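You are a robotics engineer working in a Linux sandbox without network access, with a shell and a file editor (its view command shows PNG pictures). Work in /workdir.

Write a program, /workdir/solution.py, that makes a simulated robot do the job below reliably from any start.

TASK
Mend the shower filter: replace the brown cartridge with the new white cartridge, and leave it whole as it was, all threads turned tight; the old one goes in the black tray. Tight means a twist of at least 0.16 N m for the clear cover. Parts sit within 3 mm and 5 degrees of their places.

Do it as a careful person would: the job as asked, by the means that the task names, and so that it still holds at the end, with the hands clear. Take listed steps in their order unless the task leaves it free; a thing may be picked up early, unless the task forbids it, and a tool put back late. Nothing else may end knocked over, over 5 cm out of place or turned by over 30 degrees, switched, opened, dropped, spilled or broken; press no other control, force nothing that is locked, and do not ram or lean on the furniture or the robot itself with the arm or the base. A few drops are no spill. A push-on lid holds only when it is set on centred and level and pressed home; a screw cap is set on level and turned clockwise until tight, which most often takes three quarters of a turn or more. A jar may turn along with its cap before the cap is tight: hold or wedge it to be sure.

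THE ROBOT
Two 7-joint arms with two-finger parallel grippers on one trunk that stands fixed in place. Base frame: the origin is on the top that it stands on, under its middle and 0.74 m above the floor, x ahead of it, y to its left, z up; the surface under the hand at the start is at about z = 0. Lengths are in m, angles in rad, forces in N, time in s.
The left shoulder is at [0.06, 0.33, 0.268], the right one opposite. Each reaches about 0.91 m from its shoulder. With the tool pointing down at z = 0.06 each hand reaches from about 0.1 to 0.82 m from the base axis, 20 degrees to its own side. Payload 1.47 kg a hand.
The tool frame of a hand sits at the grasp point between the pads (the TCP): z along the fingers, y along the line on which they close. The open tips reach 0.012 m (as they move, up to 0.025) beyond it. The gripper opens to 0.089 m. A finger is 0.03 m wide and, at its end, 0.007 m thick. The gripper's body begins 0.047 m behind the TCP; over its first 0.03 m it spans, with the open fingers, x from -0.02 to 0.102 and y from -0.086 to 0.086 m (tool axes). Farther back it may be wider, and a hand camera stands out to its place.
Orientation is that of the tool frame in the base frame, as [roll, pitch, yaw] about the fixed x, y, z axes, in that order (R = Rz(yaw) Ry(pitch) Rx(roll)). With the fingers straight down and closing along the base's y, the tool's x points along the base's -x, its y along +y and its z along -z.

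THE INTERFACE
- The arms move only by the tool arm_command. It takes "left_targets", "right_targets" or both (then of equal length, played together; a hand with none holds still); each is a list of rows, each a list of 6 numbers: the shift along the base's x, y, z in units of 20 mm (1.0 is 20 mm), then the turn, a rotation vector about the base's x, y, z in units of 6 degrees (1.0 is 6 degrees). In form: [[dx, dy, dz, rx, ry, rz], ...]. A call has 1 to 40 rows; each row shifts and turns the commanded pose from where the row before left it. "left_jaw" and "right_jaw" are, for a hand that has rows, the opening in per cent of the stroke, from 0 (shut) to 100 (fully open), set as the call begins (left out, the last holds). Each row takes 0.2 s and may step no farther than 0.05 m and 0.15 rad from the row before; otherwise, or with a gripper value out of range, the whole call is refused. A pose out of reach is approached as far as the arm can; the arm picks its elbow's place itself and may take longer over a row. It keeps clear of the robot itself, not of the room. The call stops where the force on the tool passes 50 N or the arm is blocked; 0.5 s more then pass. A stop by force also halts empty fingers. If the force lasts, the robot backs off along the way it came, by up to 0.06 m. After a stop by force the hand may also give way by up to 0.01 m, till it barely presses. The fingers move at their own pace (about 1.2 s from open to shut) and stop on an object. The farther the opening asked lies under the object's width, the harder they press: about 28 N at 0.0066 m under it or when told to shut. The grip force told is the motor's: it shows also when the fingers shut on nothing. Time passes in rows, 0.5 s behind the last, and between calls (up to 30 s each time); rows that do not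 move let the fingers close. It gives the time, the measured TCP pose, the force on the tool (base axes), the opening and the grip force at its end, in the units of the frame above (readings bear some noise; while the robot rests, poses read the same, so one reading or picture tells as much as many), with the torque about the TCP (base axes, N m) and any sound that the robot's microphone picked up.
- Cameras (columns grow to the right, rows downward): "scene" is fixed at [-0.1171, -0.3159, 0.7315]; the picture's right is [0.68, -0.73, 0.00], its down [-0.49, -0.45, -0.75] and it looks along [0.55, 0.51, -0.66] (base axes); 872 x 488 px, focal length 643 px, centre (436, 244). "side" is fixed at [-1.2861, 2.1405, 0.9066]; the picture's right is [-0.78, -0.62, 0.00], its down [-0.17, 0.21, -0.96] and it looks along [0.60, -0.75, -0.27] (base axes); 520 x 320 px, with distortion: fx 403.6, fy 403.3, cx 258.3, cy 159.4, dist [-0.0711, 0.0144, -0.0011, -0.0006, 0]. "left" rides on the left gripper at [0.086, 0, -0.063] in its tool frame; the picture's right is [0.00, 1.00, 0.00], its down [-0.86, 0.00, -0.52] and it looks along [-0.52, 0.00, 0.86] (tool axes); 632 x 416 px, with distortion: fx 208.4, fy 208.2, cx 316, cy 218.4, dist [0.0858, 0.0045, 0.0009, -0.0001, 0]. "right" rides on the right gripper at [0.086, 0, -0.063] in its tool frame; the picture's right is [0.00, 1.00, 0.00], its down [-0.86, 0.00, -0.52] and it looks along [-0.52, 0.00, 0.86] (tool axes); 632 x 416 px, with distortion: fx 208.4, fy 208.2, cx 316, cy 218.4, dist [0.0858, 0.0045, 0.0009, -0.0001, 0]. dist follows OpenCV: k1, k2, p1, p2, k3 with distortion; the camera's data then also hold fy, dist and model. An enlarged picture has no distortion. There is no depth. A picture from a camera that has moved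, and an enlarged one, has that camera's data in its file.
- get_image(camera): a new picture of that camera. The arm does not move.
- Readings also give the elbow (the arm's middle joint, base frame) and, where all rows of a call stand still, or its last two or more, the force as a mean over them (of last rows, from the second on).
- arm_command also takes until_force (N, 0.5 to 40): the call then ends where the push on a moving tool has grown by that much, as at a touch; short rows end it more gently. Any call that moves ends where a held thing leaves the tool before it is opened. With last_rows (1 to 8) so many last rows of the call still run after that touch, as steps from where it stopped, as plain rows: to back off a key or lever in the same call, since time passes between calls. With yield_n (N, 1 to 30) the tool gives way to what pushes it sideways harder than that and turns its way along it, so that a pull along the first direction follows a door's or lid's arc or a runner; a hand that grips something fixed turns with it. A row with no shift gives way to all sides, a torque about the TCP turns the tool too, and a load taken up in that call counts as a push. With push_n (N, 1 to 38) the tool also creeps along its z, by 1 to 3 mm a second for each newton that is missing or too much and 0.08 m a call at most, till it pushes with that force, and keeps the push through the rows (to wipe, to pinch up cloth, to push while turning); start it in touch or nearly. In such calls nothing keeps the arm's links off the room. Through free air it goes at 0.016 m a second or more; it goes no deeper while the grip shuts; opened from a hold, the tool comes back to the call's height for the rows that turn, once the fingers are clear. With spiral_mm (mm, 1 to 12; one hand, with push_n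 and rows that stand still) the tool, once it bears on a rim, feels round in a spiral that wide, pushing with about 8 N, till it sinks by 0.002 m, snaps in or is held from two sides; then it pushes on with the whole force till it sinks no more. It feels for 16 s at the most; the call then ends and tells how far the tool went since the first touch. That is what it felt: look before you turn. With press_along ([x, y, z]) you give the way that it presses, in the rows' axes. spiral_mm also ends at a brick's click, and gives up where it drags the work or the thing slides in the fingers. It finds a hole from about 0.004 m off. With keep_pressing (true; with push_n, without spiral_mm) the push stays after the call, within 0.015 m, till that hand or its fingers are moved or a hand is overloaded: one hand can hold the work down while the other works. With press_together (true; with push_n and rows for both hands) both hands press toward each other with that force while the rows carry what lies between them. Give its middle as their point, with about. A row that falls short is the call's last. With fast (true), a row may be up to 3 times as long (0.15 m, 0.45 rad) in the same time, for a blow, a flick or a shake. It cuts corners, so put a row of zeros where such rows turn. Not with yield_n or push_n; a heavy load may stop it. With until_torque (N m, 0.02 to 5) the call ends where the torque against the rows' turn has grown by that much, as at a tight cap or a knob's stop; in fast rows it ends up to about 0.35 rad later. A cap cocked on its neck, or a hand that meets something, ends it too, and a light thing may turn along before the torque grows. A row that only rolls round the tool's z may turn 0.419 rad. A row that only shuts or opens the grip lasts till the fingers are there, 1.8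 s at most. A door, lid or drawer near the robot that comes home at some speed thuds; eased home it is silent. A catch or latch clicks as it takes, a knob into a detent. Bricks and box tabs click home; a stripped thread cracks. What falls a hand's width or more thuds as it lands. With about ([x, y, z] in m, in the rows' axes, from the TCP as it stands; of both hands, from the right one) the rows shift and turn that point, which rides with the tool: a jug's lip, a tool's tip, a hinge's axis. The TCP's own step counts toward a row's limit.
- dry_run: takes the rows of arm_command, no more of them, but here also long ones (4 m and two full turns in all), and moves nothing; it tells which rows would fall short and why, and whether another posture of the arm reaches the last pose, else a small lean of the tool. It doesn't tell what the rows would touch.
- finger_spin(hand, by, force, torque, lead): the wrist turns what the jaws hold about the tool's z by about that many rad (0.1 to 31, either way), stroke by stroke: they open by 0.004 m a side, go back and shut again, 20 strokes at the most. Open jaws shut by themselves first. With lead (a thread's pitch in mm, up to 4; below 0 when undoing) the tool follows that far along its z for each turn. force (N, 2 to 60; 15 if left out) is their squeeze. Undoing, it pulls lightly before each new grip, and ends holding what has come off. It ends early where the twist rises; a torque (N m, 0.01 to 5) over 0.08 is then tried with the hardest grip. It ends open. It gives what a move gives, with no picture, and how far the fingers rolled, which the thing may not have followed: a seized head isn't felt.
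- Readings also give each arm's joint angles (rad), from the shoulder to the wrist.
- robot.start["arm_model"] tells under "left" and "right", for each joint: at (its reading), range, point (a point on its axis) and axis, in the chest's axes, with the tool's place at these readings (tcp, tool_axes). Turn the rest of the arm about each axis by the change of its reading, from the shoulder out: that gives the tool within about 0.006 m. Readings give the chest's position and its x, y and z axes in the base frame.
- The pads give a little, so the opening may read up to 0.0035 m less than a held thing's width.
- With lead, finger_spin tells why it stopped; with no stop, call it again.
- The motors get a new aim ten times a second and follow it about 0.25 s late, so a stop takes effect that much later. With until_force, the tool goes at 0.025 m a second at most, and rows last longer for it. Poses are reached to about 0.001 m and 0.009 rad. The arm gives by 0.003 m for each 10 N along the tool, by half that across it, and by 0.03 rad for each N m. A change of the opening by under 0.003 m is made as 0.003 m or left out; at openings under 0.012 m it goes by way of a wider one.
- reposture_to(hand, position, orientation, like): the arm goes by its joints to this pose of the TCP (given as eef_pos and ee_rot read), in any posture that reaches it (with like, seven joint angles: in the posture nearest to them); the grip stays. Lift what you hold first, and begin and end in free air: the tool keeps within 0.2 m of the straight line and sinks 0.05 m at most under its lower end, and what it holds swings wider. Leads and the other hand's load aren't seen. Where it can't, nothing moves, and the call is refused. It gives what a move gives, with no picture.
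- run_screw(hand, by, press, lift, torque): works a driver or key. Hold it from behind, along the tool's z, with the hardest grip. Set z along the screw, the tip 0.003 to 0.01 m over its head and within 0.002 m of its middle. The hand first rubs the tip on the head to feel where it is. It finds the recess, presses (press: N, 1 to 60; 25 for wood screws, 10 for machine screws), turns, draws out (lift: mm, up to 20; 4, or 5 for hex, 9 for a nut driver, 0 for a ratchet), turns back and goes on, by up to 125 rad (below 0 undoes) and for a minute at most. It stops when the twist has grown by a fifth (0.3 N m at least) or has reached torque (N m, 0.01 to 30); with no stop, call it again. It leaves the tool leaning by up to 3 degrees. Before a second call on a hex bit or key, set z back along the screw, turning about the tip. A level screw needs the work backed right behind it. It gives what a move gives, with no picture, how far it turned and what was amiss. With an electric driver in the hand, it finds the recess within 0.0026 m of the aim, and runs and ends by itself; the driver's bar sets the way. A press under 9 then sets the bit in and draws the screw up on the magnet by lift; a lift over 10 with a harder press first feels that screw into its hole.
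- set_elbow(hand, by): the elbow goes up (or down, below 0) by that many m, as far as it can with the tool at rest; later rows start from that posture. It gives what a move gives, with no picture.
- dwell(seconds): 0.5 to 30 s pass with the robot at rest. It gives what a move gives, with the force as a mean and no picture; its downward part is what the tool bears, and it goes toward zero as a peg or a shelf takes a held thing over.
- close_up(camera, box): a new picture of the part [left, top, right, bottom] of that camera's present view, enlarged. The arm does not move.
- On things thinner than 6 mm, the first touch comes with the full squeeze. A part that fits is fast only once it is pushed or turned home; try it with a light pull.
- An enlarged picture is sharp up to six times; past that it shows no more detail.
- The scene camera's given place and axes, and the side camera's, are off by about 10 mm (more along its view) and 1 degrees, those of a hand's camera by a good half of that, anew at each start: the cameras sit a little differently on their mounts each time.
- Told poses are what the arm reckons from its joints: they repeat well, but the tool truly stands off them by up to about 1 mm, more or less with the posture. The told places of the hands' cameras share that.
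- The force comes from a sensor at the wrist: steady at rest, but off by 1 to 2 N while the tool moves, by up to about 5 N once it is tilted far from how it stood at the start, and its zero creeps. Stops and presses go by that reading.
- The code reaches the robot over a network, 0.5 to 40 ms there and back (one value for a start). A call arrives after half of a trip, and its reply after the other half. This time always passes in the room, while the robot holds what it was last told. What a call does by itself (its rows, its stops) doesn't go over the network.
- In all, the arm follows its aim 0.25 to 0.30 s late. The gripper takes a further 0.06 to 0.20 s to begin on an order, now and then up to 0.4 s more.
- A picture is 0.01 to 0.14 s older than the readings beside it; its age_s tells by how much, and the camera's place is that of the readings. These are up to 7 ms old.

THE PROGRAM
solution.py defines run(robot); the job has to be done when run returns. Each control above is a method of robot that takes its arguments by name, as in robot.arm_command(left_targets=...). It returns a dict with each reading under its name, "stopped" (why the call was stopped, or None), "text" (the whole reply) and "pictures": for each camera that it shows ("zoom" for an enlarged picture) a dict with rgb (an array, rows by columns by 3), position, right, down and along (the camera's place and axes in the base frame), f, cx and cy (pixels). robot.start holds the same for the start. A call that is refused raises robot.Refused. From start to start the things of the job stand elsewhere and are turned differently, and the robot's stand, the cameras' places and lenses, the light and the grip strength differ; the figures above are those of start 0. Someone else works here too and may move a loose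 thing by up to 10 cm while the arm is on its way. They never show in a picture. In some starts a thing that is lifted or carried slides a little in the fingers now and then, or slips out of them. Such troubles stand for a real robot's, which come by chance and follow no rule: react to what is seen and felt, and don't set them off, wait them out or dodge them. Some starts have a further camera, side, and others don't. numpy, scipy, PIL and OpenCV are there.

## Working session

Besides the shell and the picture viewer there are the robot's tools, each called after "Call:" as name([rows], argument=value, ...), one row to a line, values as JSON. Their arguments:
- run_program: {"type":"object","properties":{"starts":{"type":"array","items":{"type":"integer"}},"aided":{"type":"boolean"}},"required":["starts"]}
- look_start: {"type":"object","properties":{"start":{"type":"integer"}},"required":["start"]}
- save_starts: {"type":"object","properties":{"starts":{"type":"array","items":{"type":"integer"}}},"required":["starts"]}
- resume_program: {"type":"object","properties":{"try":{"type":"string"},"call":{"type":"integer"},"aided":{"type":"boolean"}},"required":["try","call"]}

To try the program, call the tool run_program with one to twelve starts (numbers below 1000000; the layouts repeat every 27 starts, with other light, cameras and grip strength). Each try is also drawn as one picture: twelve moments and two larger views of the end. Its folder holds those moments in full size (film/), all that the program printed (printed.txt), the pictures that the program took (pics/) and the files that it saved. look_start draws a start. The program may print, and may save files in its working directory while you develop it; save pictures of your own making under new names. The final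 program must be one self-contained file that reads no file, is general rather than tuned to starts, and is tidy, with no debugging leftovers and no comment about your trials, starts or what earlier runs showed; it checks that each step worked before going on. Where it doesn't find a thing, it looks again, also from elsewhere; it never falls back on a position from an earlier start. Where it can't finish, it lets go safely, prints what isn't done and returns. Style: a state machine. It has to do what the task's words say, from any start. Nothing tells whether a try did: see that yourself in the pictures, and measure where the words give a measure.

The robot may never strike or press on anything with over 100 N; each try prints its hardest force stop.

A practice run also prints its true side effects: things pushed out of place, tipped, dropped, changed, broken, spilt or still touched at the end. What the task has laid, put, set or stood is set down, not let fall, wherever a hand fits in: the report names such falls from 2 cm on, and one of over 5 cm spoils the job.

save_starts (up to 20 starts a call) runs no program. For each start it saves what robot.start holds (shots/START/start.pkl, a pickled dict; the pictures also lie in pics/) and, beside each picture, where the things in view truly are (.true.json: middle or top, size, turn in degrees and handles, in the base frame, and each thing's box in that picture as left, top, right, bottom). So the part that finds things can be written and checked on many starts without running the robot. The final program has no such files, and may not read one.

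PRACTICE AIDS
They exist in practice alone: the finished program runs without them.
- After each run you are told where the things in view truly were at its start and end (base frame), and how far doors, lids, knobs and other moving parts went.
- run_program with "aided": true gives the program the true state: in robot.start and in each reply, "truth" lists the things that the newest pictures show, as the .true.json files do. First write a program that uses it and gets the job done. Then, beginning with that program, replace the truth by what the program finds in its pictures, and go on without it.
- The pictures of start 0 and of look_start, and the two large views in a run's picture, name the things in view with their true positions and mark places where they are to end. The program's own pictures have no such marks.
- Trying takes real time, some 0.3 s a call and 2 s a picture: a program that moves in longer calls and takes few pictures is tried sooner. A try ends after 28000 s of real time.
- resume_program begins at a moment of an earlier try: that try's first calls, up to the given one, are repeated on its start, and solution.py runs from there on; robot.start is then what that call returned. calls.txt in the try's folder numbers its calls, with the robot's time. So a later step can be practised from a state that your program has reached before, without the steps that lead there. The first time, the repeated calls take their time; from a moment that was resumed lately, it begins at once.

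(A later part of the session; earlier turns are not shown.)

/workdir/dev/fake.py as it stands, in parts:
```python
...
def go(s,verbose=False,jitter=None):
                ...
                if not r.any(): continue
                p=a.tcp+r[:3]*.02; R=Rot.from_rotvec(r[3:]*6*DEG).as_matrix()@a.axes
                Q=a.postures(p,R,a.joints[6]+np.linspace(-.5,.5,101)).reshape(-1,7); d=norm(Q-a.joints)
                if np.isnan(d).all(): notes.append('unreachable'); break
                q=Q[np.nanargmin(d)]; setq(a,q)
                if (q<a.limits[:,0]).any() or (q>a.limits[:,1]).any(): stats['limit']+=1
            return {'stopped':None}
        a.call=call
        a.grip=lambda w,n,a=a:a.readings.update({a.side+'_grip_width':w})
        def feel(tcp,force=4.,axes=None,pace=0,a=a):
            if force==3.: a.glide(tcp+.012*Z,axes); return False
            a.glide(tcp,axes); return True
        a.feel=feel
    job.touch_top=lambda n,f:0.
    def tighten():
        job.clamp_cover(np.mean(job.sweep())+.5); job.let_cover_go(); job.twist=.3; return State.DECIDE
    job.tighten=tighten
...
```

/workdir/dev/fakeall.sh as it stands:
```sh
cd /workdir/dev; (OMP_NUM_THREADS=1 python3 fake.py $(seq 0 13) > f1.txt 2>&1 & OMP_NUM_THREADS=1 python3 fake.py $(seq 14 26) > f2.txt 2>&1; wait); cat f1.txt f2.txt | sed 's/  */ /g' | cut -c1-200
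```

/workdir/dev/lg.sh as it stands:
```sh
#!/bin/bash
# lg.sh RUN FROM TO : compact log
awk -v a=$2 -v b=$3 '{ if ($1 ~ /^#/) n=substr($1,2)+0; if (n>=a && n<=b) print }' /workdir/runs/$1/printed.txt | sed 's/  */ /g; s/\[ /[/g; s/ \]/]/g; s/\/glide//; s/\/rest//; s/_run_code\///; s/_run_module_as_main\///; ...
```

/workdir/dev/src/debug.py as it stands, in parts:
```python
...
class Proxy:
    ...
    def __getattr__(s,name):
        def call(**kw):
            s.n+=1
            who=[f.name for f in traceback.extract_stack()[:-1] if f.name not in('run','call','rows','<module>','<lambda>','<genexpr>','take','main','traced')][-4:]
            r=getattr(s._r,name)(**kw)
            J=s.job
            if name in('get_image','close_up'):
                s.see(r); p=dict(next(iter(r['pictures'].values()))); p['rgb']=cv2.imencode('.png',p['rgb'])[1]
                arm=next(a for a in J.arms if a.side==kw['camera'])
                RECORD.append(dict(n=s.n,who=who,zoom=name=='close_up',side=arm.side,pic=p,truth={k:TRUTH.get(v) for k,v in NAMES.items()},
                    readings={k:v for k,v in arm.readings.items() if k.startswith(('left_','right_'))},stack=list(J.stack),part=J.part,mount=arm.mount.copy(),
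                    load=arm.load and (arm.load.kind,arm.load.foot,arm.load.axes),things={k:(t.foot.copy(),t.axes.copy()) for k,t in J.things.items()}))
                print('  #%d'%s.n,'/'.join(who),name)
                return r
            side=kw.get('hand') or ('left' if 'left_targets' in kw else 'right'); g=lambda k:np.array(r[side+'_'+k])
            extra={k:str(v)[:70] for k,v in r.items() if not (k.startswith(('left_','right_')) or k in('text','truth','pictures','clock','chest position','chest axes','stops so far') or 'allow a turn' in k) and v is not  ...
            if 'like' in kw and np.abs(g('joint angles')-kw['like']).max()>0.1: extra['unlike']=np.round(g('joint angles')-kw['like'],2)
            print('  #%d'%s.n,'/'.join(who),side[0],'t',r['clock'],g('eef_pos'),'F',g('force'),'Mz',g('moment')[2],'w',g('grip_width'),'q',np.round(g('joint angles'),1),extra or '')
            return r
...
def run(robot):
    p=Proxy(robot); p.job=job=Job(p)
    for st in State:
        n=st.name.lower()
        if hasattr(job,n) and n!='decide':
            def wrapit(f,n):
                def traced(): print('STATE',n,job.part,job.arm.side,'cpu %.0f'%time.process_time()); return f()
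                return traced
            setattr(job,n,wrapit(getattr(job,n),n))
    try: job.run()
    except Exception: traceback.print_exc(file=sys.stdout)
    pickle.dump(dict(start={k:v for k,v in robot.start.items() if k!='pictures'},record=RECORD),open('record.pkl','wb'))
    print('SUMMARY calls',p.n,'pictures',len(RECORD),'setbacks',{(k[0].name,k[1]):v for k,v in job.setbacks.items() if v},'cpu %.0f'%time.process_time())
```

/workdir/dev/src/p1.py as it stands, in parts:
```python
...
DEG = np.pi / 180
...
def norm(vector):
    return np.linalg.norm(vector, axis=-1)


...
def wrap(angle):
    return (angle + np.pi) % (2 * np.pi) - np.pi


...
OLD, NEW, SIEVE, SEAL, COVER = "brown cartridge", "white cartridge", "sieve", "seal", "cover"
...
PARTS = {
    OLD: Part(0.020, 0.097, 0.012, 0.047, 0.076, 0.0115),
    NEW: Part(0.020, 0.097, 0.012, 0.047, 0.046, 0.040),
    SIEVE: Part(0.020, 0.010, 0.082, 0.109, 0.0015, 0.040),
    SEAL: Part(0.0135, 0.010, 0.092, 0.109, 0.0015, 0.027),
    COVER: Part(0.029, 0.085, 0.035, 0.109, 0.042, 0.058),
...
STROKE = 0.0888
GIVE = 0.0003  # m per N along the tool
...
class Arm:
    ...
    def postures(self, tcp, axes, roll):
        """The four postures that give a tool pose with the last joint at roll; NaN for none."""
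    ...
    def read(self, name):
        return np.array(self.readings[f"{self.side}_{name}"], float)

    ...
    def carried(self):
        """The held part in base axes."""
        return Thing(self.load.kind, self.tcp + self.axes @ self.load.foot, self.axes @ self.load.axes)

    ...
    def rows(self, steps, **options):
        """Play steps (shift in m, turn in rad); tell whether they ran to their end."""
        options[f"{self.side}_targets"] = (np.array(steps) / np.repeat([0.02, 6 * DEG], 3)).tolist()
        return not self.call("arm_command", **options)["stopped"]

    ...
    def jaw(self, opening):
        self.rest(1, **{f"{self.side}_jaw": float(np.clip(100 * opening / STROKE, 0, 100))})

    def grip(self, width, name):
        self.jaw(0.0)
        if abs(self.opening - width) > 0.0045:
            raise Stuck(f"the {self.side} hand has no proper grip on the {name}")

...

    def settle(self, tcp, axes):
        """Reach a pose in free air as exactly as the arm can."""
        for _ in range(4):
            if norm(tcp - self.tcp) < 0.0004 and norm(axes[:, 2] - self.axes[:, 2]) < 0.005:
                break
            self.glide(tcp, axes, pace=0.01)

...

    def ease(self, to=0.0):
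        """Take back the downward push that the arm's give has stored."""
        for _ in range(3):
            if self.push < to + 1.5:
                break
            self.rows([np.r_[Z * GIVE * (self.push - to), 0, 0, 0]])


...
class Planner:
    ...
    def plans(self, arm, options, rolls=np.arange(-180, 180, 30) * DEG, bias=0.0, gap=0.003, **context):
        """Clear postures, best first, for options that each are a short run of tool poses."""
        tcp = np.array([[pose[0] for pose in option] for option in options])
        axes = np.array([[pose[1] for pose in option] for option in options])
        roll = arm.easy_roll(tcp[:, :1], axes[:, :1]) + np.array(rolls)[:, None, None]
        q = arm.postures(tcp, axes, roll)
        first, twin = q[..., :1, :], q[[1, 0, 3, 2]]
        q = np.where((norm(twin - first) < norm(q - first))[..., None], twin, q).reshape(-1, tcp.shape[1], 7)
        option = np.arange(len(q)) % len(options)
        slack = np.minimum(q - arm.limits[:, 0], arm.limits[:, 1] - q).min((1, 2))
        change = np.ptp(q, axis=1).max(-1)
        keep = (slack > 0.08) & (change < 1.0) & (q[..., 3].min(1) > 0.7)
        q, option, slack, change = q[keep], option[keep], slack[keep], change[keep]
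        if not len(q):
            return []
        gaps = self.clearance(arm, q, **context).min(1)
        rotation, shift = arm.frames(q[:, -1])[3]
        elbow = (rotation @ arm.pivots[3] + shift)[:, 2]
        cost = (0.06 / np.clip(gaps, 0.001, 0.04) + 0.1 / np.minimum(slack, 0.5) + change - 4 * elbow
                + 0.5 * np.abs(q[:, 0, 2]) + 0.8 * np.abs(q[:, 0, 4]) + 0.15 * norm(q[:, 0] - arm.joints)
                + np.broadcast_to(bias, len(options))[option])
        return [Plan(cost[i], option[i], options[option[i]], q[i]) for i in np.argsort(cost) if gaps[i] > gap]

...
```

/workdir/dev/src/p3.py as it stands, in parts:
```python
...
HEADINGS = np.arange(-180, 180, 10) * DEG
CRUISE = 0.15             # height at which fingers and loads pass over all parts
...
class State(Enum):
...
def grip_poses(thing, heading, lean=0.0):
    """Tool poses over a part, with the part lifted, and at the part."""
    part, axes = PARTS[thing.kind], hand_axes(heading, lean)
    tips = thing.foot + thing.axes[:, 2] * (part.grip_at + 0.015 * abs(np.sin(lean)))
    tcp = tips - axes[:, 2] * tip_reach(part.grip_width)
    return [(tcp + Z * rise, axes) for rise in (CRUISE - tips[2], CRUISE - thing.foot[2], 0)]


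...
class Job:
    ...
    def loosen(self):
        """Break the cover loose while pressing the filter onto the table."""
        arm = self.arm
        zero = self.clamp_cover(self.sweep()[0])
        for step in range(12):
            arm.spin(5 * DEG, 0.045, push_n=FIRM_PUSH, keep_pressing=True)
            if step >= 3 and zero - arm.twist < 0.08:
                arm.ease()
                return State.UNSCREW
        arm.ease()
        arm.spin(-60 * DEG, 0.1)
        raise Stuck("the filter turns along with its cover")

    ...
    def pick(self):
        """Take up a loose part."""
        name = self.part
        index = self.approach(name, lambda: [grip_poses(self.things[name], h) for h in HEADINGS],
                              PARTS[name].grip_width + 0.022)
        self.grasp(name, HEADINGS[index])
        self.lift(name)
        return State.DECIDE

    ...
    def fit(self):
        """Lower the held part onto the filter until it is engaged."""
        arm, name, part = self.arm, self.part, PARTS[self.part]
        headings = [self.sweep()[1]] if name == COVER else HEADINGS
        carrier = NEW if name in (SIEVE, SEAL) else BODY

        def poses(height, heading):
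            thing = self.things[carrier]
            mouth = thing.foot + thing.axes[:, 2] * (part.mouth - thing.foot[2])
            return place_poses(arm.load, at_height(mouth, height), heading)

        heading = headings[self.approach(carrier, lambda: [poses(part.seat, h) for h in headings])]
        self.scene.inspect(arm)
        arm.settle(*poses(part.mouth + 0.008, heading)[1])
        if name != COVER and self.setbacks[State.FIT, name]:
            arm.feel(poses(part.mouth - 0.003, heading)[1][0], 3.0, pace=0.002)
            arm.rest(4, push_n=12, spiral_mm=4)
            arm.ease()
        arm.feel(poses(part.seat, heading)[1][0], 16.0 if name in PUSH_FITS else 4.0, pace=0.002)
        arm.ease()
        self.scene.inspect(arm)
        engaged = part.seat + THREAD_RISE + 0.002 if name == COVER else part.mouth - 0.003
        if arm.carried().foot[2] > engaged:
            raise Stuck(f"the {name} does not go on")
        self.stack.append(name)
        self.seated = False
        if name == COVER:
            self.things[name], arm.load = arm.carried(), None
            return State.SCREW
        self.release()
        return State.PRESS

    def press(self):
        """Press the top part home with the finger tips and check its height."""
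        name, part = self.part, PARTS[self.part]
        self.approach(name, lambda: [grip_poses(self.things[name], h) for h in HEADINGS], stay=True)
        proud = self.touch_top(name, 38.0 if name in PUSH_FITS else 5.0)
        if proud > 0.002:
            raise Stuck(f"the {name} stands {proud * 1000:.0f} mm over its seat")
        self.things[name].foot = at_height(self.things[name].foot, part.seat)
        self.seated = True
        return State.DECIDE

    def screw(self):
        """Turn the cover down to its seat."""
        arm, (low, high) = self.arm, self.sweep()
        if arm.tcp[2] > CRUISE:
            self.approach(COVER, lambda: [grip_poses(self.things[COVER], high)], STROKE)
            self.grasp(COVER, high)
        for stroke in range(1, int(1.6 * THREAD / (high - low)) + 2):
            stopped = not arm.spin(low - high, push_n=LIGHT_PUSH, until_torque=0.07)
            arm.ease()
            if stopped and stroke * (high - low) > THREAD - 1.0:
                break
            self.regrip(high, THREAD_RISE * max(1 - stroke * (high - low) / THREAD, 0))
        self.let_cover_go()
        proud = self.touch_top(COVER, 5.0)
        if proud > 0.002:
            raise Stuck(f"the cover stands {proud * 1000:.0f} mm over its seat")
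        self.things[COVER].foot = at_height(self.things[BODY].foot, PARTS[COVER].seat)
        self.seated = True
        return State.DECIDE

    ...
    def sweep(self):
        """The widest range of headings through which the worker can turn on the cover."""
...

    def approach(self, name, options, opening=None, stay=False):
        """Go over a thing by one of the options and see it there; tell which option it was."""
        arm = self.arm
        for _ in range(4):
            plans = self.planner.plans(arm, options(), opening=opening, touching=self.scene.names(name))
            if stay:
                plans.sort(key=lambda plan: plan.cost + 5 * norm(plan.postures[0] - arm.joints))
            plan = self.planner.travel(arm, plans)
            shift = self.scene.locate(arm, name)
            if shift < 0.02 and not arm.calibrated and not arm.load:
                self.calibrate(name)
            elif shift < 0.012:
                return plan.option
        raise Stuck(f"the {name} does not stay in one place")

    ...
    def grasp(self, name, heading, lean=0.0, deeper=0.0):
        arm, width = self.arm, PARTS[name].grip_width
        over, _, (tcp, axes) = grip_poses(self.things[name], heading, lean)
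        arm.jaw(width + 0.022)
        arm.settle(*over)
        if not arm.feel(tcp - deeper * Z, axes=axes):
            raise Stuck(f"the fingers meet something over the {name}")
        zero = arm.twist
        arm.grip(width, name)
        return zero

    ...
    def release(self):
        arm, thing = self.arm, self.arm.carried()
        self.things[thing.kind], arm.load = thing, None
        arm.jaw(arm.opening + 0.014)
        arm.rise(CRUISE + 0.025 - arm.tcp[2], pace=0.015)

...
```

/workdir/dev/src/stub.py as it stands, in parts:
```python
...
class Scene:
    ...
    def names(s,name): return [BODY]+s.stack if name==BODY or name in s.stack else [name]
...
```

Call:
resume_program(try="015_start3", call=243, aided=true)

```text
start 3: the program ran to its end; ended at 367 s after 3 calls; force stops 0; side effects: filter new is still touched; picture: runs/016_start3/film.png
truly, at the start (base frame, m): shower filter body middle [0.223, 0.12, 0.024], turned -95.0 degrees; white cartridge middle [0.234, 0.266, 0.054], turned -94.0 degrees; steel sieve middle [0.223, 0.12, 0.087], turned -95.0 degrees; red seal middle [0.223, 0.12, 0.097], turned -95.0 degrees; clear cover middle [0.223, 0.12, 0.078], turned -95.0 degrees; brown cartridge middle [0.223, 0.12, 0.061], turned -95.0 degrees; black tray top [0.257, -0.085, 0.005], turned -95.0 degrees; shower filter leaflet middle [0.552, 0.143, 0.133], turned -101.0 degrees; spares tray middle [0.267, 0.309, 0.008], turned -94.0 degrees; black tray middle [0.257, -0.085, 0.011], turned -95.0 degrees
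truly, at the end (base frame, m): shower filter body middle [0.222, 0.117, 0.024], turned -62.0 degrees; white cartridge middle [0.234, 0.266, 0.198], turned -93.0 degrees; steel sieve middle [0.122, -0.042, 0.005], turned -23.0 degrees; red seal middle [0.342, 0.098, 0.005], turned 107.0 degrees; clear cover middle [0.101, 0.099, 0.043], turned 41.0 degrees; brown cartridge middle [0.257, -0.086, 0.054], turned 107.0 degrees; black tray top [0.257, -0.085, 0.005], turned -95.0 degrees; spares tray middle [0.267, 0.309, 0.008], turned -94.0 degrees; shower filter leaflet middle [0.552, 0.143, 0.133], turned -101.0 degrees; black tray middle [0.257, -0.085, 0.011], turned -95.0 degrees; toy boat middle [0.2, 0.65, 0.018], turned -20.0 degrees
[ 1.726 -0.86  -0.763  2.559  2.571 -1.323 -0.075] [0.234 0.266 0.221]
[array([ 0.921, -0.725,  0.   ,  2.677,  0.   ,  1.19 , -0.126])] [0.055 0.129 0.147 0.159 0.16  0.159 0.16  0.162 0.147]
REFUSED [ 1.323 -0.793 -0.381  2.618  1.286 -0.066 -0.101] -0.2762960167820953 it found no way there; nothing moved
REFUSED [ 0.921 -0.725  0.     2.677  0.     1.19  -0.126] -0.9999999974047088 it found no way there; nothing moved
[('white cartridge', [0.234, 0.266, 0.198], 0)]
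```

```bash
cd /workdir/dev; python3 - <<'E'
def sub(f,*pairs):
    s=open(f).read()
    for a,b in pairs:
        assert a in s,a
        s=s.replace(a,b)
    open(f,'w').write(s)
open('ed.py','w').write('''def sub(f,*pairs):
    s=open(f).read()
    for a,b in pairs:
        assert a in s,a
        s=s.replace(a,b)
    open(f,'w').write(s)
def between(f,a,b,new):
    s=open(f).read(); i=s.index(a); j=s.index(b,i+1) if b else len(s)
    open(f,'w').write(s[:i]+new+s[j:])
''')
sub('src/p1.py',
("& (q[..., 3].min(1) > 0.7)","& (q[..., 3].min(1) > 0.7) & (q[..., 5].min(1) > 0.15)"),
('''        for _ in range(4):
            if norm(tcp - self.tcp) < 0.0004 and norm(axes[:, 2] - self.axes[:, 2]) < 0.005:
''','''        for _ in range(3):
            if norm((tcp - self.tcp) * (1, 1, 0.3)) < within and np.abs(axes - self.axes).max() < 0.01:
'''),
("def settle(self, tcp, axes):","def settle(self, tcp, axes, within=0.002):"),
("Reach a pose in free air as exactly as the arm can.","Reach a pose in free air."),
('''    def ease(self, to=0.0):''','''    def ease(self):'''),
('''            if self.push < to + 1.5:
                break
            self.rows([np.r_[Z * GIVE * (self.push - to), 0, 0, 0]])''','''            if self.push < 4:
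                break
            self.rows([np.r_[Z * 1.25 * GIVE * self.push, 0, 0, 0]])'''),
('''    def grip(self, width, name):
        self.jaw(0.0)
        if abs(self.opening - width) > 0.0045:''','''    def grip(self, width, name, softly=False):
        self.jaw(width - 0.0025 if softly else 0.0)
        if abs(self.opening - width) > 0.0045 or self.read("finger_force") < 2:'''),
)
sub('src/p3.py',
("zero - arm.twist < 0.08","zero - arm.twist < 0.15"),
('''        index = self.approach(name, lambda: [grip_poses(self.things[name], h) for h in HEADINGS],
                              PARTS[name].grip_width + 0.022)
        self.grasp(name, HEADINGS[index])
''','''        leans = (0, -10, 10) if name in (SIEVE, SEAL) else (0, -10, 10, -20, 20, -35)
        ways = list(product(HEADINGS, np.array(leans) * DEG))
        index = self.approach(name, lambda: [grip_poses(self.things[name], *way) for way in ways],
                              PARTS[name].grip_width + 0.022, bias=[8 * abs(lean) for _, lean in ways])
        self.grasp(name, *ways[index])
'''),
('''        headings = [self.sweep()[1]] if name == COVER else HEADINGS
''',''),
("heading = headings[self.approach(carrier, lambda: [poses(part.seat, h) for h in headings])]","heading = HEADINGS[self.approach(carrier, lambda: [poses(part.seat, h) for h in HEADINGS])]"),
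("arm.settle(*poses(part.mouth + 0.008, heading)[1])","arm.settle(*poses(part.mouth + 0.008, heading)[1], within=0.0005)"),
("spiral_mm=4)","spiral_mm=4, press_along=[0, 0, -1])"),
('''        if name == COVER:
            self.things[name], arm.load = arm.carried(), None
            return State.SCREW
        self.release()
        return State.PRESS
''','''        self.release()
        return State.DECIDE
'''),
('''        if arm.tcp[2] > CRUISE:
            self.approach(COVER, lambda: [grip_poses(self.things[COVER], high)], STROKE)
            self.grasp(COVER, high)
''','''        self.approach(COVER, lambda: [grip_poses(self.things[COVER], high)], STROKE)
        self.grasp(COVER, high)
'''),
("for h in HEADINGS], stay=True)","for h in HEADINGS],\n                      bias=np.abs(wrap(HEADINGS - self.arm.heading)))"),
("opening=None, stay=False):","opening=None, bias=0.0):"),
('''options(), opening=opening, touching=self.scene.names(name))
            if stay:
                plans.sort(key=lambda plan: plan.cost + 5 * norm(plan.postures[0] - arm.joints))
''','''options(), bias=bias, opening=opening, touching=self.scene.names(name))
'''),
("        arm.grip(width, name)\n","        arm.grip(width, name, softly=name == SEAL and name not in self.stack)  # it has to stay round\n"),
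)
sub('src/debug.py',
("            r=getattr(s._r,name)(**kw)\n","""            try: r=getattr(s._r,name)(**kw)
            except s.Refused as e: s.n-=1; print('  REFUSED',name,e,kw.get('like')); raise
"""),
("'traced')]","'traced','_run_code','_run_module_as_main')]"),
("k.startswith(('left_','right_')) or k in(","k.startswith(('left_','right_','stopped in')) or k in("),
("str(v)[:70]","(str(v)[11:18]+str(v)[28:60] if k=='stopped' else str(v)[:90])"),
("'w',g('grip_width'),","'w',g('grip_width'),g('finger_force'),"),
("    print('SUMMARY","    print('.\\n'*0,end=''); LOG.close(); sys.stdout=OUT; print(*[l for l in open('log.txt') if not l.startswith((' ','STATE')) or 'REFUSED' in l][-12:],sep='',end='')\n    print('SUMMARY"),
("    p=Proxy(robot); p.job","    OUT=sys.stdout; sys.stdout=LOG=open('log.txt','w',buffering=1)\n    p=Proxy(robot); p.job"),
)
sub('fake.py',("a.grip=lambda w,n,a=a:","a.grip=lambda w,n,softly=0,a=a:"))
sub('lg.sh',("printed.txt","log.txt"))
E
bash fakeall.sh | cut -c1-130 | awk '/^ / || /left/ && ($1==3 || $1==24)'; ./build.sh stub
```

```text
3 left 10s 39 0 sweep 5.4 cov@-12,-2 H(-50,17,11,q5 0.7,0.033) sea@12,-2 sie@-10,-16 H(-50,17,11,q5 0.7,0.022) bro@4,-20 
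24 left 12s 44 0 sweep 5.4 cov@14,4 H(-60,17,11,q5 -0.0,0.018) sea@-12,-2 sie@12,-10 H(-130,22,16,q5 -0.0,0.018) bro@-2,-17 
1156 /workdir/solution.py
```

Call:
run_program(starts=[3,10,13,5,19,22], aided=true)

```text
start 3: the program ran to its end; ended at 381 s after 245 calls; force stops 0; side effects: none; picture: runs/017_start3/film.png
truly, at the start (base frame, m): shower filter body middle [0.223, 0.12, 0.024], turned -95.0 degrees; white cartridge middle [0.234, 0.266, 0.054], turned -94.0 degrees; steel sieve middle [0.223, 0.12, 0.087], turned -95.0 degrees; red seal middle [0.223, 0.12, 0.097], turned -95.0 degrees; clear cover middle [0.223, 0.12, 0.078], turned -95.0 degrees; brown cartridge middle [0.223, 0.12, 0.061], turned -95.0 degrees; black tray top [0.257, -0.085, 0.005], turned -95.0 degrees; shower filter leaflet middle [0.552, 0.143, 0.133], turned -101.0 degrees; spares tray middle [0.267, 0.309, 0.008], turned -94.0 degrees; black tray middle [0.257, -0.085, 0.011], turned -95.0 degrees
truly, at the end (base frame, m): shower filter body middle [0.222, 0.117, 0.024], turned -52.0 degrees; white cartridge middle [0.226, 0.112, 0.084], turned -126.0 degrees; steel sieve middle [0.125, -0.042, 0.005], turned 16.0 degrees; red seal middle [0.345, 0.118, 0.005], turned 106.0 degrees; clear cover middle [0.104, 0.096, 0.043], turned 62.0 degrees; brown cartridge middle [0.256, -0.085, 0.054], turned 117.0 degrees; black tray top [0.257, -0.085, 0.005], turned -95.0 degrees; spares tray middle [0.267, 0.309, 0.008], turned -94.0 degrees; toy boat middle [0.2, 0.65, 0.018], turned -20.0 degrees
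press: the white cartridge stands 26 mm over its seat
press: the white cartridge stands 26 mm over its seat
press: the white cartridge stands 25 mm over its seat
press: the white cartridge stands 25 mm over its seat
press: the white cartridge stands 25 mm over its seat
Not done: the sieve is not fitted; the seal is not fitted; the cover is not fitted; the cover is not tightened.
SUMMARY calls 245 pictures 55 setbacks {('PRESS', 'white cartridge'): 5} cpu 10

start 10: the program ran to its end; ended at 630 s after 393 calls; force stops 0; side effects: none; picture: runs/017_start10/film.png
truly, at the start (base frame, m): shower filter body middle [0.523, 0.03, 0.024], turned 107.0 degrees; white cartridge middle [0.467, -0.136, 0.054], turned 84.0 degrees; steel sieve middle [0.523, 0.03, 0.087], turned 107.0 degrees; red seal middle [0.523, 0.03, 0.097], turned 107.0 degrees; clear cover middle [0.523, 0.03, 0.078], turned 107.0 degrees; brown cartridge middle [0.523, 0.03, 0.061], turned 107.0 degrees; black tray top [0.508, 0.252, 0.005], turned 65.0 degrees; spares tray middle [0.432, -0.177, 0.008], turned 84.0 degrees; shower filter leaflet middle [0.185, 0.022, 0.133], turned 89.0 degrees; black tray middle [0.508, 0.252, 0.011], turned 65.0 degrees
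truly, at the end (base frame, m): shower filter body middle [0.541, 0.036, 0.024], turned -120.0 degrees; white cartridge middle [0.541, 0.036, 0.061], turned 60.0 degrees; steel sieve middle [0.542, 0.037, 0.087], turned 139.0 degrees; red seal middle [0.37, 0.193, 0.005], turned 91.0 degrees; clear cover middle [0.541, 0.036, 0.078], turned -122.0 degrees; brown cartridge middle [0.509, 0.252, 0.054], turned -37.0 degrees; black tray top [0.508, 0.252, 0.005], turned 65.0 degrees; toy boat middle [0.5, -0.5, 0.018], turned 160.0 degrees; folding card middle [0.163, -0.74, 0.132], turned 90.0 degrees
press: the white cartridge stands 16 mm over its seat
press: the white cartridge stands 4 mm over its seat
fit: the cover slipped from the fingers
Done: the cartridge is replaced and the cover tightened with 0.27 N m.
SUMMARY calls 393 pictures 97 setbacks {('PRESS', 'white cartridge'): 2, ('FIT', 'cover'): 1} cpu 14

start 13: the program ran to its end; ended at 559 s after 337 calls; force stops 0; side effects: none; picture: runs/017_start13/film.png
truly, at the start (base frame, m): shower filter body middle [0.396, 0.09, 0.024], turned -64.0 degrees; white cartridge middle [0.3, 0.225, 0.054], turned -90.0 degrees; steel sieve middle [0.396, 0.09, 0.087], turned -64.0 degrees; red seal middle [0.396, 0.09, 0.097], turned -64.0 degrees; clear cover middle [0.396, 0.09, 0.078], turned -64.0 degrees; brown cartridge middle [0.396, 0.09, 0.061], turned -64.0 degrees; black tray top [0.309, -0.078, 0.005], turned -109.0 degrees; black tray middle [0.309, -0.078, 0.011], turned -109.0 degrees; spares tray middle [0.33, 0.27, 0.008], turned -90.0 degrees; shower filter leaflet middle [0.589, 0.076, 0.133], turned -90.0 degrees
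truly, at the end (base frame, m): shower filter body middle [0.41, 0.077, 0.024], turned -29.0 degrees; white cartridge middle [0.411, 0.076, 0.061], turned -120.0 degrees; steel sieve middle [0.411, 0.075, 0.087], turned -12.0 degrees; red seal middle [0.411, 0.075, 0.097], turned -152.0 degrees; clear cover middle [0.41, 0.077, 0.078], turned 92.0 degrees; brown cartridge middle [0.309, -0.079, 0.054], turned -98.0 degrees; black tray top [0.309, -0.078, 0.005], turned -109.0 degrees; toy boat middle [0.25, 0.6, 0.018], turned -20.0 degrees; spares tray middle [0.33, 0.27, 0.008], turned -90.0 degrees
fit: the sieve does not go on
Done: the cartridge is replaced and the cover tightened with 0.27 N m.
SUMMARY calls 337 pictures 79 setbacks {('FIT', 'sieve'): 1} cpu 15

start 5: the program ran to its end; ended at 324 s after 203 calls; force stops 0; side effects: none; picture: runs/017_start5/film.png
truly, at the start (base frame, m): shower filter body middle [0.2, 0.045, 0.024], turned -119.0 degrees; white cartridge middle [0.29, 0.189, 0.054], turned -84.0 degrees; steel sieve middle [0.2, 0.045, 0.087], turned -119.0 degrees; red seal middle [0.2, 0.045, 0.097], turned -119.0 degrees; clear cover middle [0.2, 0.045, 0.078], turned -119.0 degrees; brown cartridge middle [0.2, 0.045, 0.061], turned -119.0 degrees; black tray top [0.306, -0.107, 0.005], turned -89.0 degrees; spares tray middle [0.315, 0.237, 0.008], turned -84.0 degrees; shower filter leaflet middle [0.595, 0.005, 0.133], turned -83.0 degrees; black tray middle [0.306, -0.107, 0.011], turned -89.0 degrees
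truly, at the end (base frame, m): shower filter body middle [0.203, 0.043, 0.024], turned 1.0 degrees; white cartridge middle [0.29, 0.189, 0.054], turned -84.0 degrees; steel sieve middle [0.342, 0.063, 0.005], turned 21.0 degrees; red seal middle [0.129, 0.115, 0.005], turned 100.0 degrees; clear cover middle [0.143, -0.082, 0.043], turned -6.0 degrees; brown cartridge middle [0.233, 0.042, 0.071], turned 62.0 degrees; black tray top [0.306, -0.107, 0.005], turned -89.0 degrees; toy boat middle [0.25, 0.6, 0.018], turned -20.0 degrees; spares tray middle [0.315, 0.237, 0.008], turned -84.0 degrees
park: the seal slipped from the fingers
pull: the brown cartridge slipped from the fingers
pick: the right hand has no proper grip on the brown cartridge
pick: the right hand has no proper grip on the brown cartridge
pick: the right hand has no proper grip on the brown cartridge
pick: the right hand has no proper grip on the brown cartridge
pick: the right hand has no proper grip on the brown cartridge
Not done: the white cartridge is not fitted; the sieve is not fitted; the seal is not fitted; the cover is not fitted; the brown cartridge is not in the black tray; the cover is not tightened.
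SUMMARY calls 203 pictures 52 setbacks {('PARK', 'seal'): 1, ('PULL', 'brown cartridge'): 1, ('PICK', 'brown cartridge'): 5} cpu 13

start 19: the program ran to its end; ended at 550 s after 342 calls; force stops 1, the hardest at 50 N; side effects: none; picture: runs/017_start19/film.png
truly, at the start (base frame, m): shower filter body middle [0.325, 0.125, 0.024], turned -71.0 degrees; white cartridge middle [0.289, 0.283, 0.054], turned -92.0 degrees; steel sieve middle [0.325, 0.125, 0.087], turned -71.0 degrees; red seal middle [0.325, 0.125, 0.097], turned -71.0 degrees; clear cover middle [0.325, 0.125, 0.078], turned -71.0 degrees; brown cartridge middle [0.325, 0.125, 0.061], turned -71.0 degrees; black tray top [0.343, -0.061, 0.005], turned -78.0 degrees; black tray middle [0.343, -0.061, 0.011], turned -78.0 degrees; spares tray middle [0.321, 0.327, 0.008], turned -92.0 degrees; shower filter leaflet middle [0.599, 0.217, 0.133], turned -79.0 degrees
truly, at the end (base frame, m): shower filter body middle [0.335, 0.116, 0.024], turned -48.0 degrees; white cartridge middle [0.336, 0.115, 0.061], turned -161.0 degrees; steel sieve middle [0.336, 0.113, 0.088], turned -8.0 degrees; red seal middle [0.336, 0.113, 0.098], turned 160.0 degrees; clear cover middle [0.335, 0.116, 0.078], turned 37.0 degrees; brown cartridge middle [0.343, -0.061, 0.054], turned 180.0 degrees; black tray top [0.343, -0.061, 0.005], turned -78.0 degrees; spares tray middle [0.321, 0.327, 0.008], turned -92.0 degrees
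pull: the right arm has no clear way
pull: the right arm has no clear way
press: the white cartridge stands 12 mm over its seat
Done: the cartridge is replaced and the cover tightened with 0.38 N m.
SUMMARY calls 342 pictures 77 setbacks {('PULL', 'brown cartridge'): 2, ('PRESS', 'white cartridge'): 1} cpu 18

start 22: the program ran to its end; ended at 526 s after 323 calls; force stops 0; side effects: none; picture: runs/017_start22/film.png
truly, at the start (base frame, m): shower filter body middle [0.224, 0.105, 0.024], turned -124.0 degrees; white cartridge middle [0.247, 0.276, 0.054], turned -85.0 degrees; steel sieve middle [0.224, 0.105, 0.087], turned -124.0 degrees; red seal middle [0.224, 0.105, 0.097], turned -124.0 degrees; clear cover middle [0.224, 0.105, 0.078], turned -124.0 degrees; brown cartridge middle [0.224, 0.105, 0.061], turned -124.0 degrees; black tray top [0.21, -0.078, 0.005], turned -62.0 degrees; shower filter leaflet middle [0.554, 0.062, 0.133], turned -95.0 degrees; spares tray middle [0.273, 0.324, 0.008], turned -85.0 degrees; black tray middle [0.21, -0.078, 0.011], turned -62.0 degrees; toy boat middle [0.2, 0.65, 0.018], turned -20.0 degrees
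truly, at the end (base frame, m): shower filter body middle [0.234, 0.092, 0.024], turned -93.0 degrees; white cartridge middle [0.234, 0.092, 0.061], turned -168.0 degrees; steel sieve middle [0.234, 0.092, 0.087], turned -127.0 degrees; red seal middle [0.233, 0.091, 0.097], turned 92.0 degrees; clear cover middle [0.234, 0.092, 0.078], turned -28.0 degrees; brown cartridge middle [0.21, -0.078, 0.054], turned 121.0 degrees; black tray top [0.21, -0.078, 0.005], turned -62.0 degrees; spares tray middle [0.273, 0.324, 0.008], turned -85.0 degrees; toy boat middle [0.2, 0.65, 0.018], turned -20.0 degrees
Done: the cartridge is replaced and the cover tightened with 0.29 N m.
SUMMARY calls 323 pictures 75 setbacks {} cpu 14
```

```bash
cd /workdir; F='ease|get_image|close_up|swing|settle|grasp/jaw|top/jaw'; n=$(grep -n "STATE fit" runs/017_start3/log.txt | head -1 | cut -d: -f1); dev/lg.sh 017_start3 170 205 | grep -v -E "$F"; echo; dev/lg.sh 017_start5 28 160 | grep -v -E "$F|regrip"
```

```text
 #170 grasp/grip/jaw l [0.2376 0.2648 0.0781] F [0.1 -0.9 1.1] Mz -0.01 w 0.0396 28.1 
 #171 pick/lift/rise l [0.2377 0.2645 0.2233] F [-0.3 -0.6 0.2] Mz -0.02 w 0.0396 27.7 
STATE fit white cartridge left cpu 9
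 T white cartridge [0.224, 0.116, 0.198] -123.0 0
 #177 fit/feel l [0.2287 0.1134 0.115] F [0.2 -1.2 -1.6] Mz -0.03 w 0.0391 28.1 {'stopped': 'row 12 ): the force on the tool changed'}
 #178 fit/feel l [0.2283 0.1138 0.1141] F [-0.7 0.1 0.3] Mz 0.0 w 0.0391 28.7 {'stopped': 'row 5 (: the force on the tool changed '}
 #179 fit/feel l [0.2289 0.1129 0.1128] F [0.3 -1.3 0.3] Mz -0.01 w 0.0391 28.0 {'stopped': 'row 6 (: the force on the tool changed '}
 #180 fit/feel l [0.2284 0.1136 0.1128] F [-1.2 0.4 1.3] Mz -0.01 w 0.0391 27.8 {'stopped': 'row 5 (: the force on the tool changed '}
 T shower filter body [0.221, 0.12, 0.024] -53.0 0
 T white cartridge [0.225, 0.116, 0.089] -128.0 7
STATE press white cartridge left cpu 9
 #188 press/touch_top/feel l [0.2253 0.1159 0.1362] F [-0.2 -0.1 1.8] Mz 0.01 w 0.0184 0.1 {'stopped': 'row 15 ): the force on the tool changed'}
 #189 press/touch_top/feel l [0.2255 0.1157 0.1363] F [0.2 -0.4 0.9] Mz 0.01 w 0.0184 0.1 {'stopped': 'row 2 (: the force on the tool changed '}
 #190 press/touch_top l [0.2283 0.1116 0.1325] F [-5.8 6.1 37.3] Mz 0.01 w 0.0175 4.9 
 #192 press/touch_top/rise l [0.2267 0.1141 0.1371] F [-0.1 -0.2 0.3] Mz 0.0 w 0.018 0.0 
 #193 press/touch_top/feel l [0.2264 0.1144 0.1333] F [-0.4 -0.2 1.1] Mz 0.02 w 0.018 0.1 {'stopped': 'row 4 (: the force on the tool changed '}
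 #194 press/touch_top/feel l [0.2266 0.1142 0.1334] F [0.1 -0.6 0.7] Mz 0.0 w 0.018 0.1 {'stopped': 'row 2 (: the force on the tool changed '}
 #195 press/touch_top/rise l [0.2264 0.1144 0.1755] F [0.1 -0.8 0.6] Mz 0.0 w 0.018 0.1 
press: the white cartridge stands 26 mm over its seat
STATE recover white cartridge left cpu 9
STATE press white cartridge left cpu 9
 T white cartridge [0.226, 0.114, 0.085] -128.0 10
 #201 press/touch_top/feel l [0.226 0.1137 0.1333] F [0.3 -0.6 1.3] Mz 0.01 w 0.018 0.0 {'stopped': 'row 17 ): the force on the tool changed'}
 #202 press/touch_top/feel l [0.226 0.1137 0.1333] F [-0.4 -0.1 1.4] Mz 0.01 w 0.018 0.1 {'stopped': 'row 2 (: the force on the tool changed '}
 #203 press/touch_top l [0.229 0.1106 0.1335] F [-6.4 8. 39.1] Mz -0.09 w 0.0204 4.8 
 #205 press/touch_top/rise l [0.227 0.113 0.1373] F [0.3 -0.8 0.4] Mz -0.01 w 0.018 0.0 

 #31 clamp_cover/grasp/feel l [0.1999 0.0449 0.083] F [0.4 0.3 0.2] Mz 0.01 w 0.08 0.1 
 #32 grasp/grip/jaw l [0.1999 0.0446 0.0834] F [0.2 0.3 0.4] Mz 0.0 w 0.0573 26.7 
 #33 loosen/clamp_cover l [0.2017 0.0415 0.0798] F [-5.5 10. 40.1] Mz 0.01 w 0.057 27.3 
 #34 loosen/spin l [0.2021 0.0401 0.0794] F [-3. 5.4 34.9] Mz -0.21 w 0.057 27.6 
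 #35 loosen/spin l [0.2031 0.0383 0.0795] F [-0.9 4.4 37.7] Mz -0.34 w 0.057 27.8 
 #36 loosen/spin l [0.2032 0.0383 0.0795] F [-1.3 4. 37.7] Mz -0.3 w 0.057 27.5 
 #37 loosen/spin l [0.2033 0.0383 0.0796] F [-0.9 4.3 37.5] Mz -0.27 w 0.057 27.3 
 #38 loosen/spin l [0.2033 0.0383 0.0796] F [-1.4 5.6 40.] Mz -0.22 w 0.057 27.6 
 #39 loosen/spin l [0.2034 0.0383 0.0796] F [-1.4 4.2 37.5] Mz -0.16 w 0.057 27.6 
 #40 loosen/spin l [0.2034 0.0383 0.0797] F [-0.9 4.5 37.5] Mz -0.1 w 0.057 27.6 
STATE unscrew cover left cpu 1
 #48 unscrew/spin l [0.2011 0.041 0.1005] F [-1.3 1. 9.8] Mz -0.05 w 0.0579 27.7 
 #54 unscrew/spin l [0.204 0.0396 0.0986] F [5.2 0. 11.] Mz -0.06 w 0.0579 28.4 
 #61 unscrew/spin l [0.2044 0.0383 0.1063] F [5.3 0.7 11.3] Mz -0.07 w 0.0573 26.7 
 #67 unscrew/spin l [0.2059 0.0367 0.108] F [4.8 -0.8 9.9] Mz -0.05 w 0.0573 27.2 
 #69 unscrew/rise l [0.2025 0.0397 0.1138] F [0.9 0. -1.2] Mz 0.0 w 0.0573 27.6 
 #70 unscrew l [0.2026 0.0396 0.1138] F [0.9 -0.1 -1.3] Mz 0.0 w 0.0573 26.8 
 #71 unscrew/lift/rise l [0.2026 0.0399 0.1767] F [0.7 -0.1 -0.9] Mz 0.0 w 0.0573 27.1 
 #72 unscrew/lift/rise l [0.2024 0.0395 0.2115] F [0.9 0. -0.9] Mz 0.0 w 0.0573 27.3 
STATE park cover left cpu 1
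 T shower filter body [0.203, 0.043, 0.024] 1.0 0
 T steel sieve [0.203, 0.043, 0.087] 1.0 0
 T red seal [0.203, 0.043, 0.097] 1.0 0
 T clear cover [0.147, -0.08, 0.19] -6.0 0
 T brown cartridge [0.203, 0.043, 0.061] 1.0 0
 #77 park/set_down/feel l [0.1398 -0.0843 0.0739] F [0.8 -0.3 -0.4] Mz 0.02 w 0.0573 27.7 
 #78 park/set_down/feel l [0.1397 -0.0844 0.0642] F [1. -0.1 0.2] Mz 0.0 w 0.0573 27.3 {'stopped': 'row 8 (: the force on the tool changed '}
 #79 park/set_down/feel l [0.1397 -0.0843 0.0642] F [0.9 0.2 0.5] Mz 0.0 w 0.0573 26.8 {'stopped': 'row 3 (: the force on the tool changed '}
 T clear cover [0.143, -0.082, 0.043] -6.0 0
STATE pull seal left cpu 4
 #88 pull/jaw r [0.298 0.0084 0.1971] F [0.1 0.9 1.1] Mz 0.12 w 0.0621 0.0 
 #89 pull/feel r [0.263 0.0204 0.0861] F [0.3 0.8 1.1] Mz 0.11 w 0.0621 0.1 
 #90 pull/feel r [0.2163 0.0373 0.0702] F [0.2 0.6 0.8] Mz 0.09 w 0.0621 0.0 
 #91 pull/grip/jaw r [0.2169 0.0371 0.0703] F [0.4 0.2 1.3] Mz 0.08 w 0.04 28.0 
 #94 pull/grasp/feel l [0.1984 0.0449 0.1212] F [0.9 -0.6 0.8] Mz 0.01 w 0.0486 0.1 
 #95 grasp/grip/jaw l [0.1983 0.0444 0.122] F [0.3 -2.2 1.3] Mz 0.0 w 0.0269 28.2 
 #96 pull/lift/rise l [0.1982 0.0447 0.1438] F [0.8 -0.7 0.5] Mz 0.0 w 0.0269 27.9 
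 #97 pull/lift/rise l [0.1981 0.045 0.1797] F [0.5 -0.2 0.7] Mz 0.0 w 0.0269 27.7 
 #98 pull/withdraw/jaw r [0.217 0.0371 0.0703] F [0.2 0.5 1.3] Mz 0.07 w 0.0694 0.0 
 #99 pull/withdraw r [0.2624 0.0203 0.0852] F [0. 0.7 0.8] Mz 0.1 w 0.0694 0.1 
 #100 pull/withdraw r [0.2981 0.0078 0.1975] F [0.2 1. 1.3] Mz 0.12 w 0.0694 0.1 
STATE park seal left cpu 4
park: the seal slipped from the fingers
STATE recover seal left cpu 6
 #103 recover/back_off/jaw l [0.1247 0.1369 0.1792] F [1.1 0.4 0.4] Mz 0.04 w 0.0179 0.1 
STATE search seal left cpu 6
 T red seal [0.129, 0.115, 0.005] 100.0 0
STATE pick sieve left cpu 6
 #110 pick/grasp/feel l [0.2029 0.0419 0.1073] F [0.9 0.1 0.6] Mz 0.01 w 0.0614 0.2 
 #111 grasp/grip/jaw l [0.203 0.042 0.1079] F [0.9 -0.1 0.6] Mz 0.01 w 0.0397 27.2 
 #112 pick/lift/rise l [0.2031 0.0422 0.1401] F [0.9 -0.1 0.2] Mz 0.01 w 0.0397 27.3 
 #113 pick/lift/rise l [0.2027 0.0424 0.1761] F [0.9 0.2 0.] Mz 0.0 w 0.0397 27.2 
STATE park sieve left cpu 6
 T steel sieve [0.344, 0.064, 0.155] 21.0 0
 #117 park/set_down/feel l [0.3433 0.0633 0.0394] F [0.9 -0.2 0.4] Mz 0.0 w 0.0397 27.1 
 #118 park/set_down/feel l [0.3423 0.0622 0.0259] F [1. -0.1 0.7] Mz 0.01 w 0.039 27.1 {'stopped': 'row 9 (: the force on the tool changed '}
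 #119 park/set_down/feel l [0.3422 0.0623 0.0258] F [0.8 0. 0.6] Mz 0.0 w 0.039 27.5 {'stopped': 'row 2 (: the force on the tool changed '}
 T steel sieve [0.342, 0.063, 0.005] 21.0 0
STATE pull brown cartridge left cpu 8
 #128 pull/jaw r [0.2974 0.0083 0.1849] F [-0.1 0.5 0.7] Mz 0.05 w 0.0694 0.0 
 #129 pull/feel r [0.2611 0.0208 0.0733] F [-0.2 0.5 1.] Mz 0.06 w 0.0694 0.0 
 #130 pull/feel r [0.2167 0.0375 0.0589] F [-0.3 0.5 1.] Mz 0.06 w 0.0694 0.0 
 #131 pull/grip/jaw r [0.2167 0.0373 0.0594] F [-0.5 0.4 1.] Mz 0.01 w 0.0486 28.3 
 #134 pull/grasp/feel l [0.1985 0.0432 0.1163] F [0.5 -0.4 0.9] Mz 0.01 w 0.0333 0.1 
 #135 grasp/grip/jaw l [0.1986 0.0434 0.1162] F [1.2 0.4 0.7] Mz 0.02 w 0.0122 28.0 
 #136 pull/lift/rise l [0.1981 0.0429 0.1623] F [0.8 -0.1 -0.3] Mz -0.01 w 0.0122 28.0 
 #137 pull/lift/rise l [0.1982 0.0436 0.2343] F [0.6 -0.5 -0.1] Mz 0.02 w 0.0 19.8 {'stopped': 'row 7 (: the held thing left the tool; '}
pull: the brown cartridge slipped from the fingers
STATE recover brown cartridge left cpu 9
 #138 recover/back_off/jaw l [0.1986 0.0438 0.2339] F [0.7 -0.5 0.6] Mz 0.0 w 0.0179 0.0 
 #139 recover/withdraw/jaw r [0.2176 0.0379 0.0592] F [-0.2 0. 0.8] Mz 0.0 w 0.0704 0.0 
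 #140 recover/withdraw r [0.2623 0.021 0.0734] F [-0.2 0.4 0.9] Mz 0.04 w 0.0704 0.1 
 #141 recover/withdraw r [0.2981 0.0078 0.186] F [-0.2 0.3 1.2] Mz 0.02 w 0.0704 0.0 
STATE search brown cartridge left cpu 9
 T brown cartridge [0.233, 0.042, 0.071] 62.0 72
STATE pick brown cartridge right cpu 9
 #152 pick/approach/calibrate r [0.233 0.0423 0.2497] F [-0.4 -0.4 -0.2] Mz 0.0 w 0.0704 0.0 
 #156 pick/approach/calibrate r [0.2331 0.0417 0.1705] F [0.1 -0.3 -0.2] Mz 0.01 w 0.0704 0.1 
 #160 pick/approach/calibrate r [0.2337 0.0416 0.2496] F [-0.6 -0.6 -0.5] Mz 0.0 w 0.0704 0.0 
```

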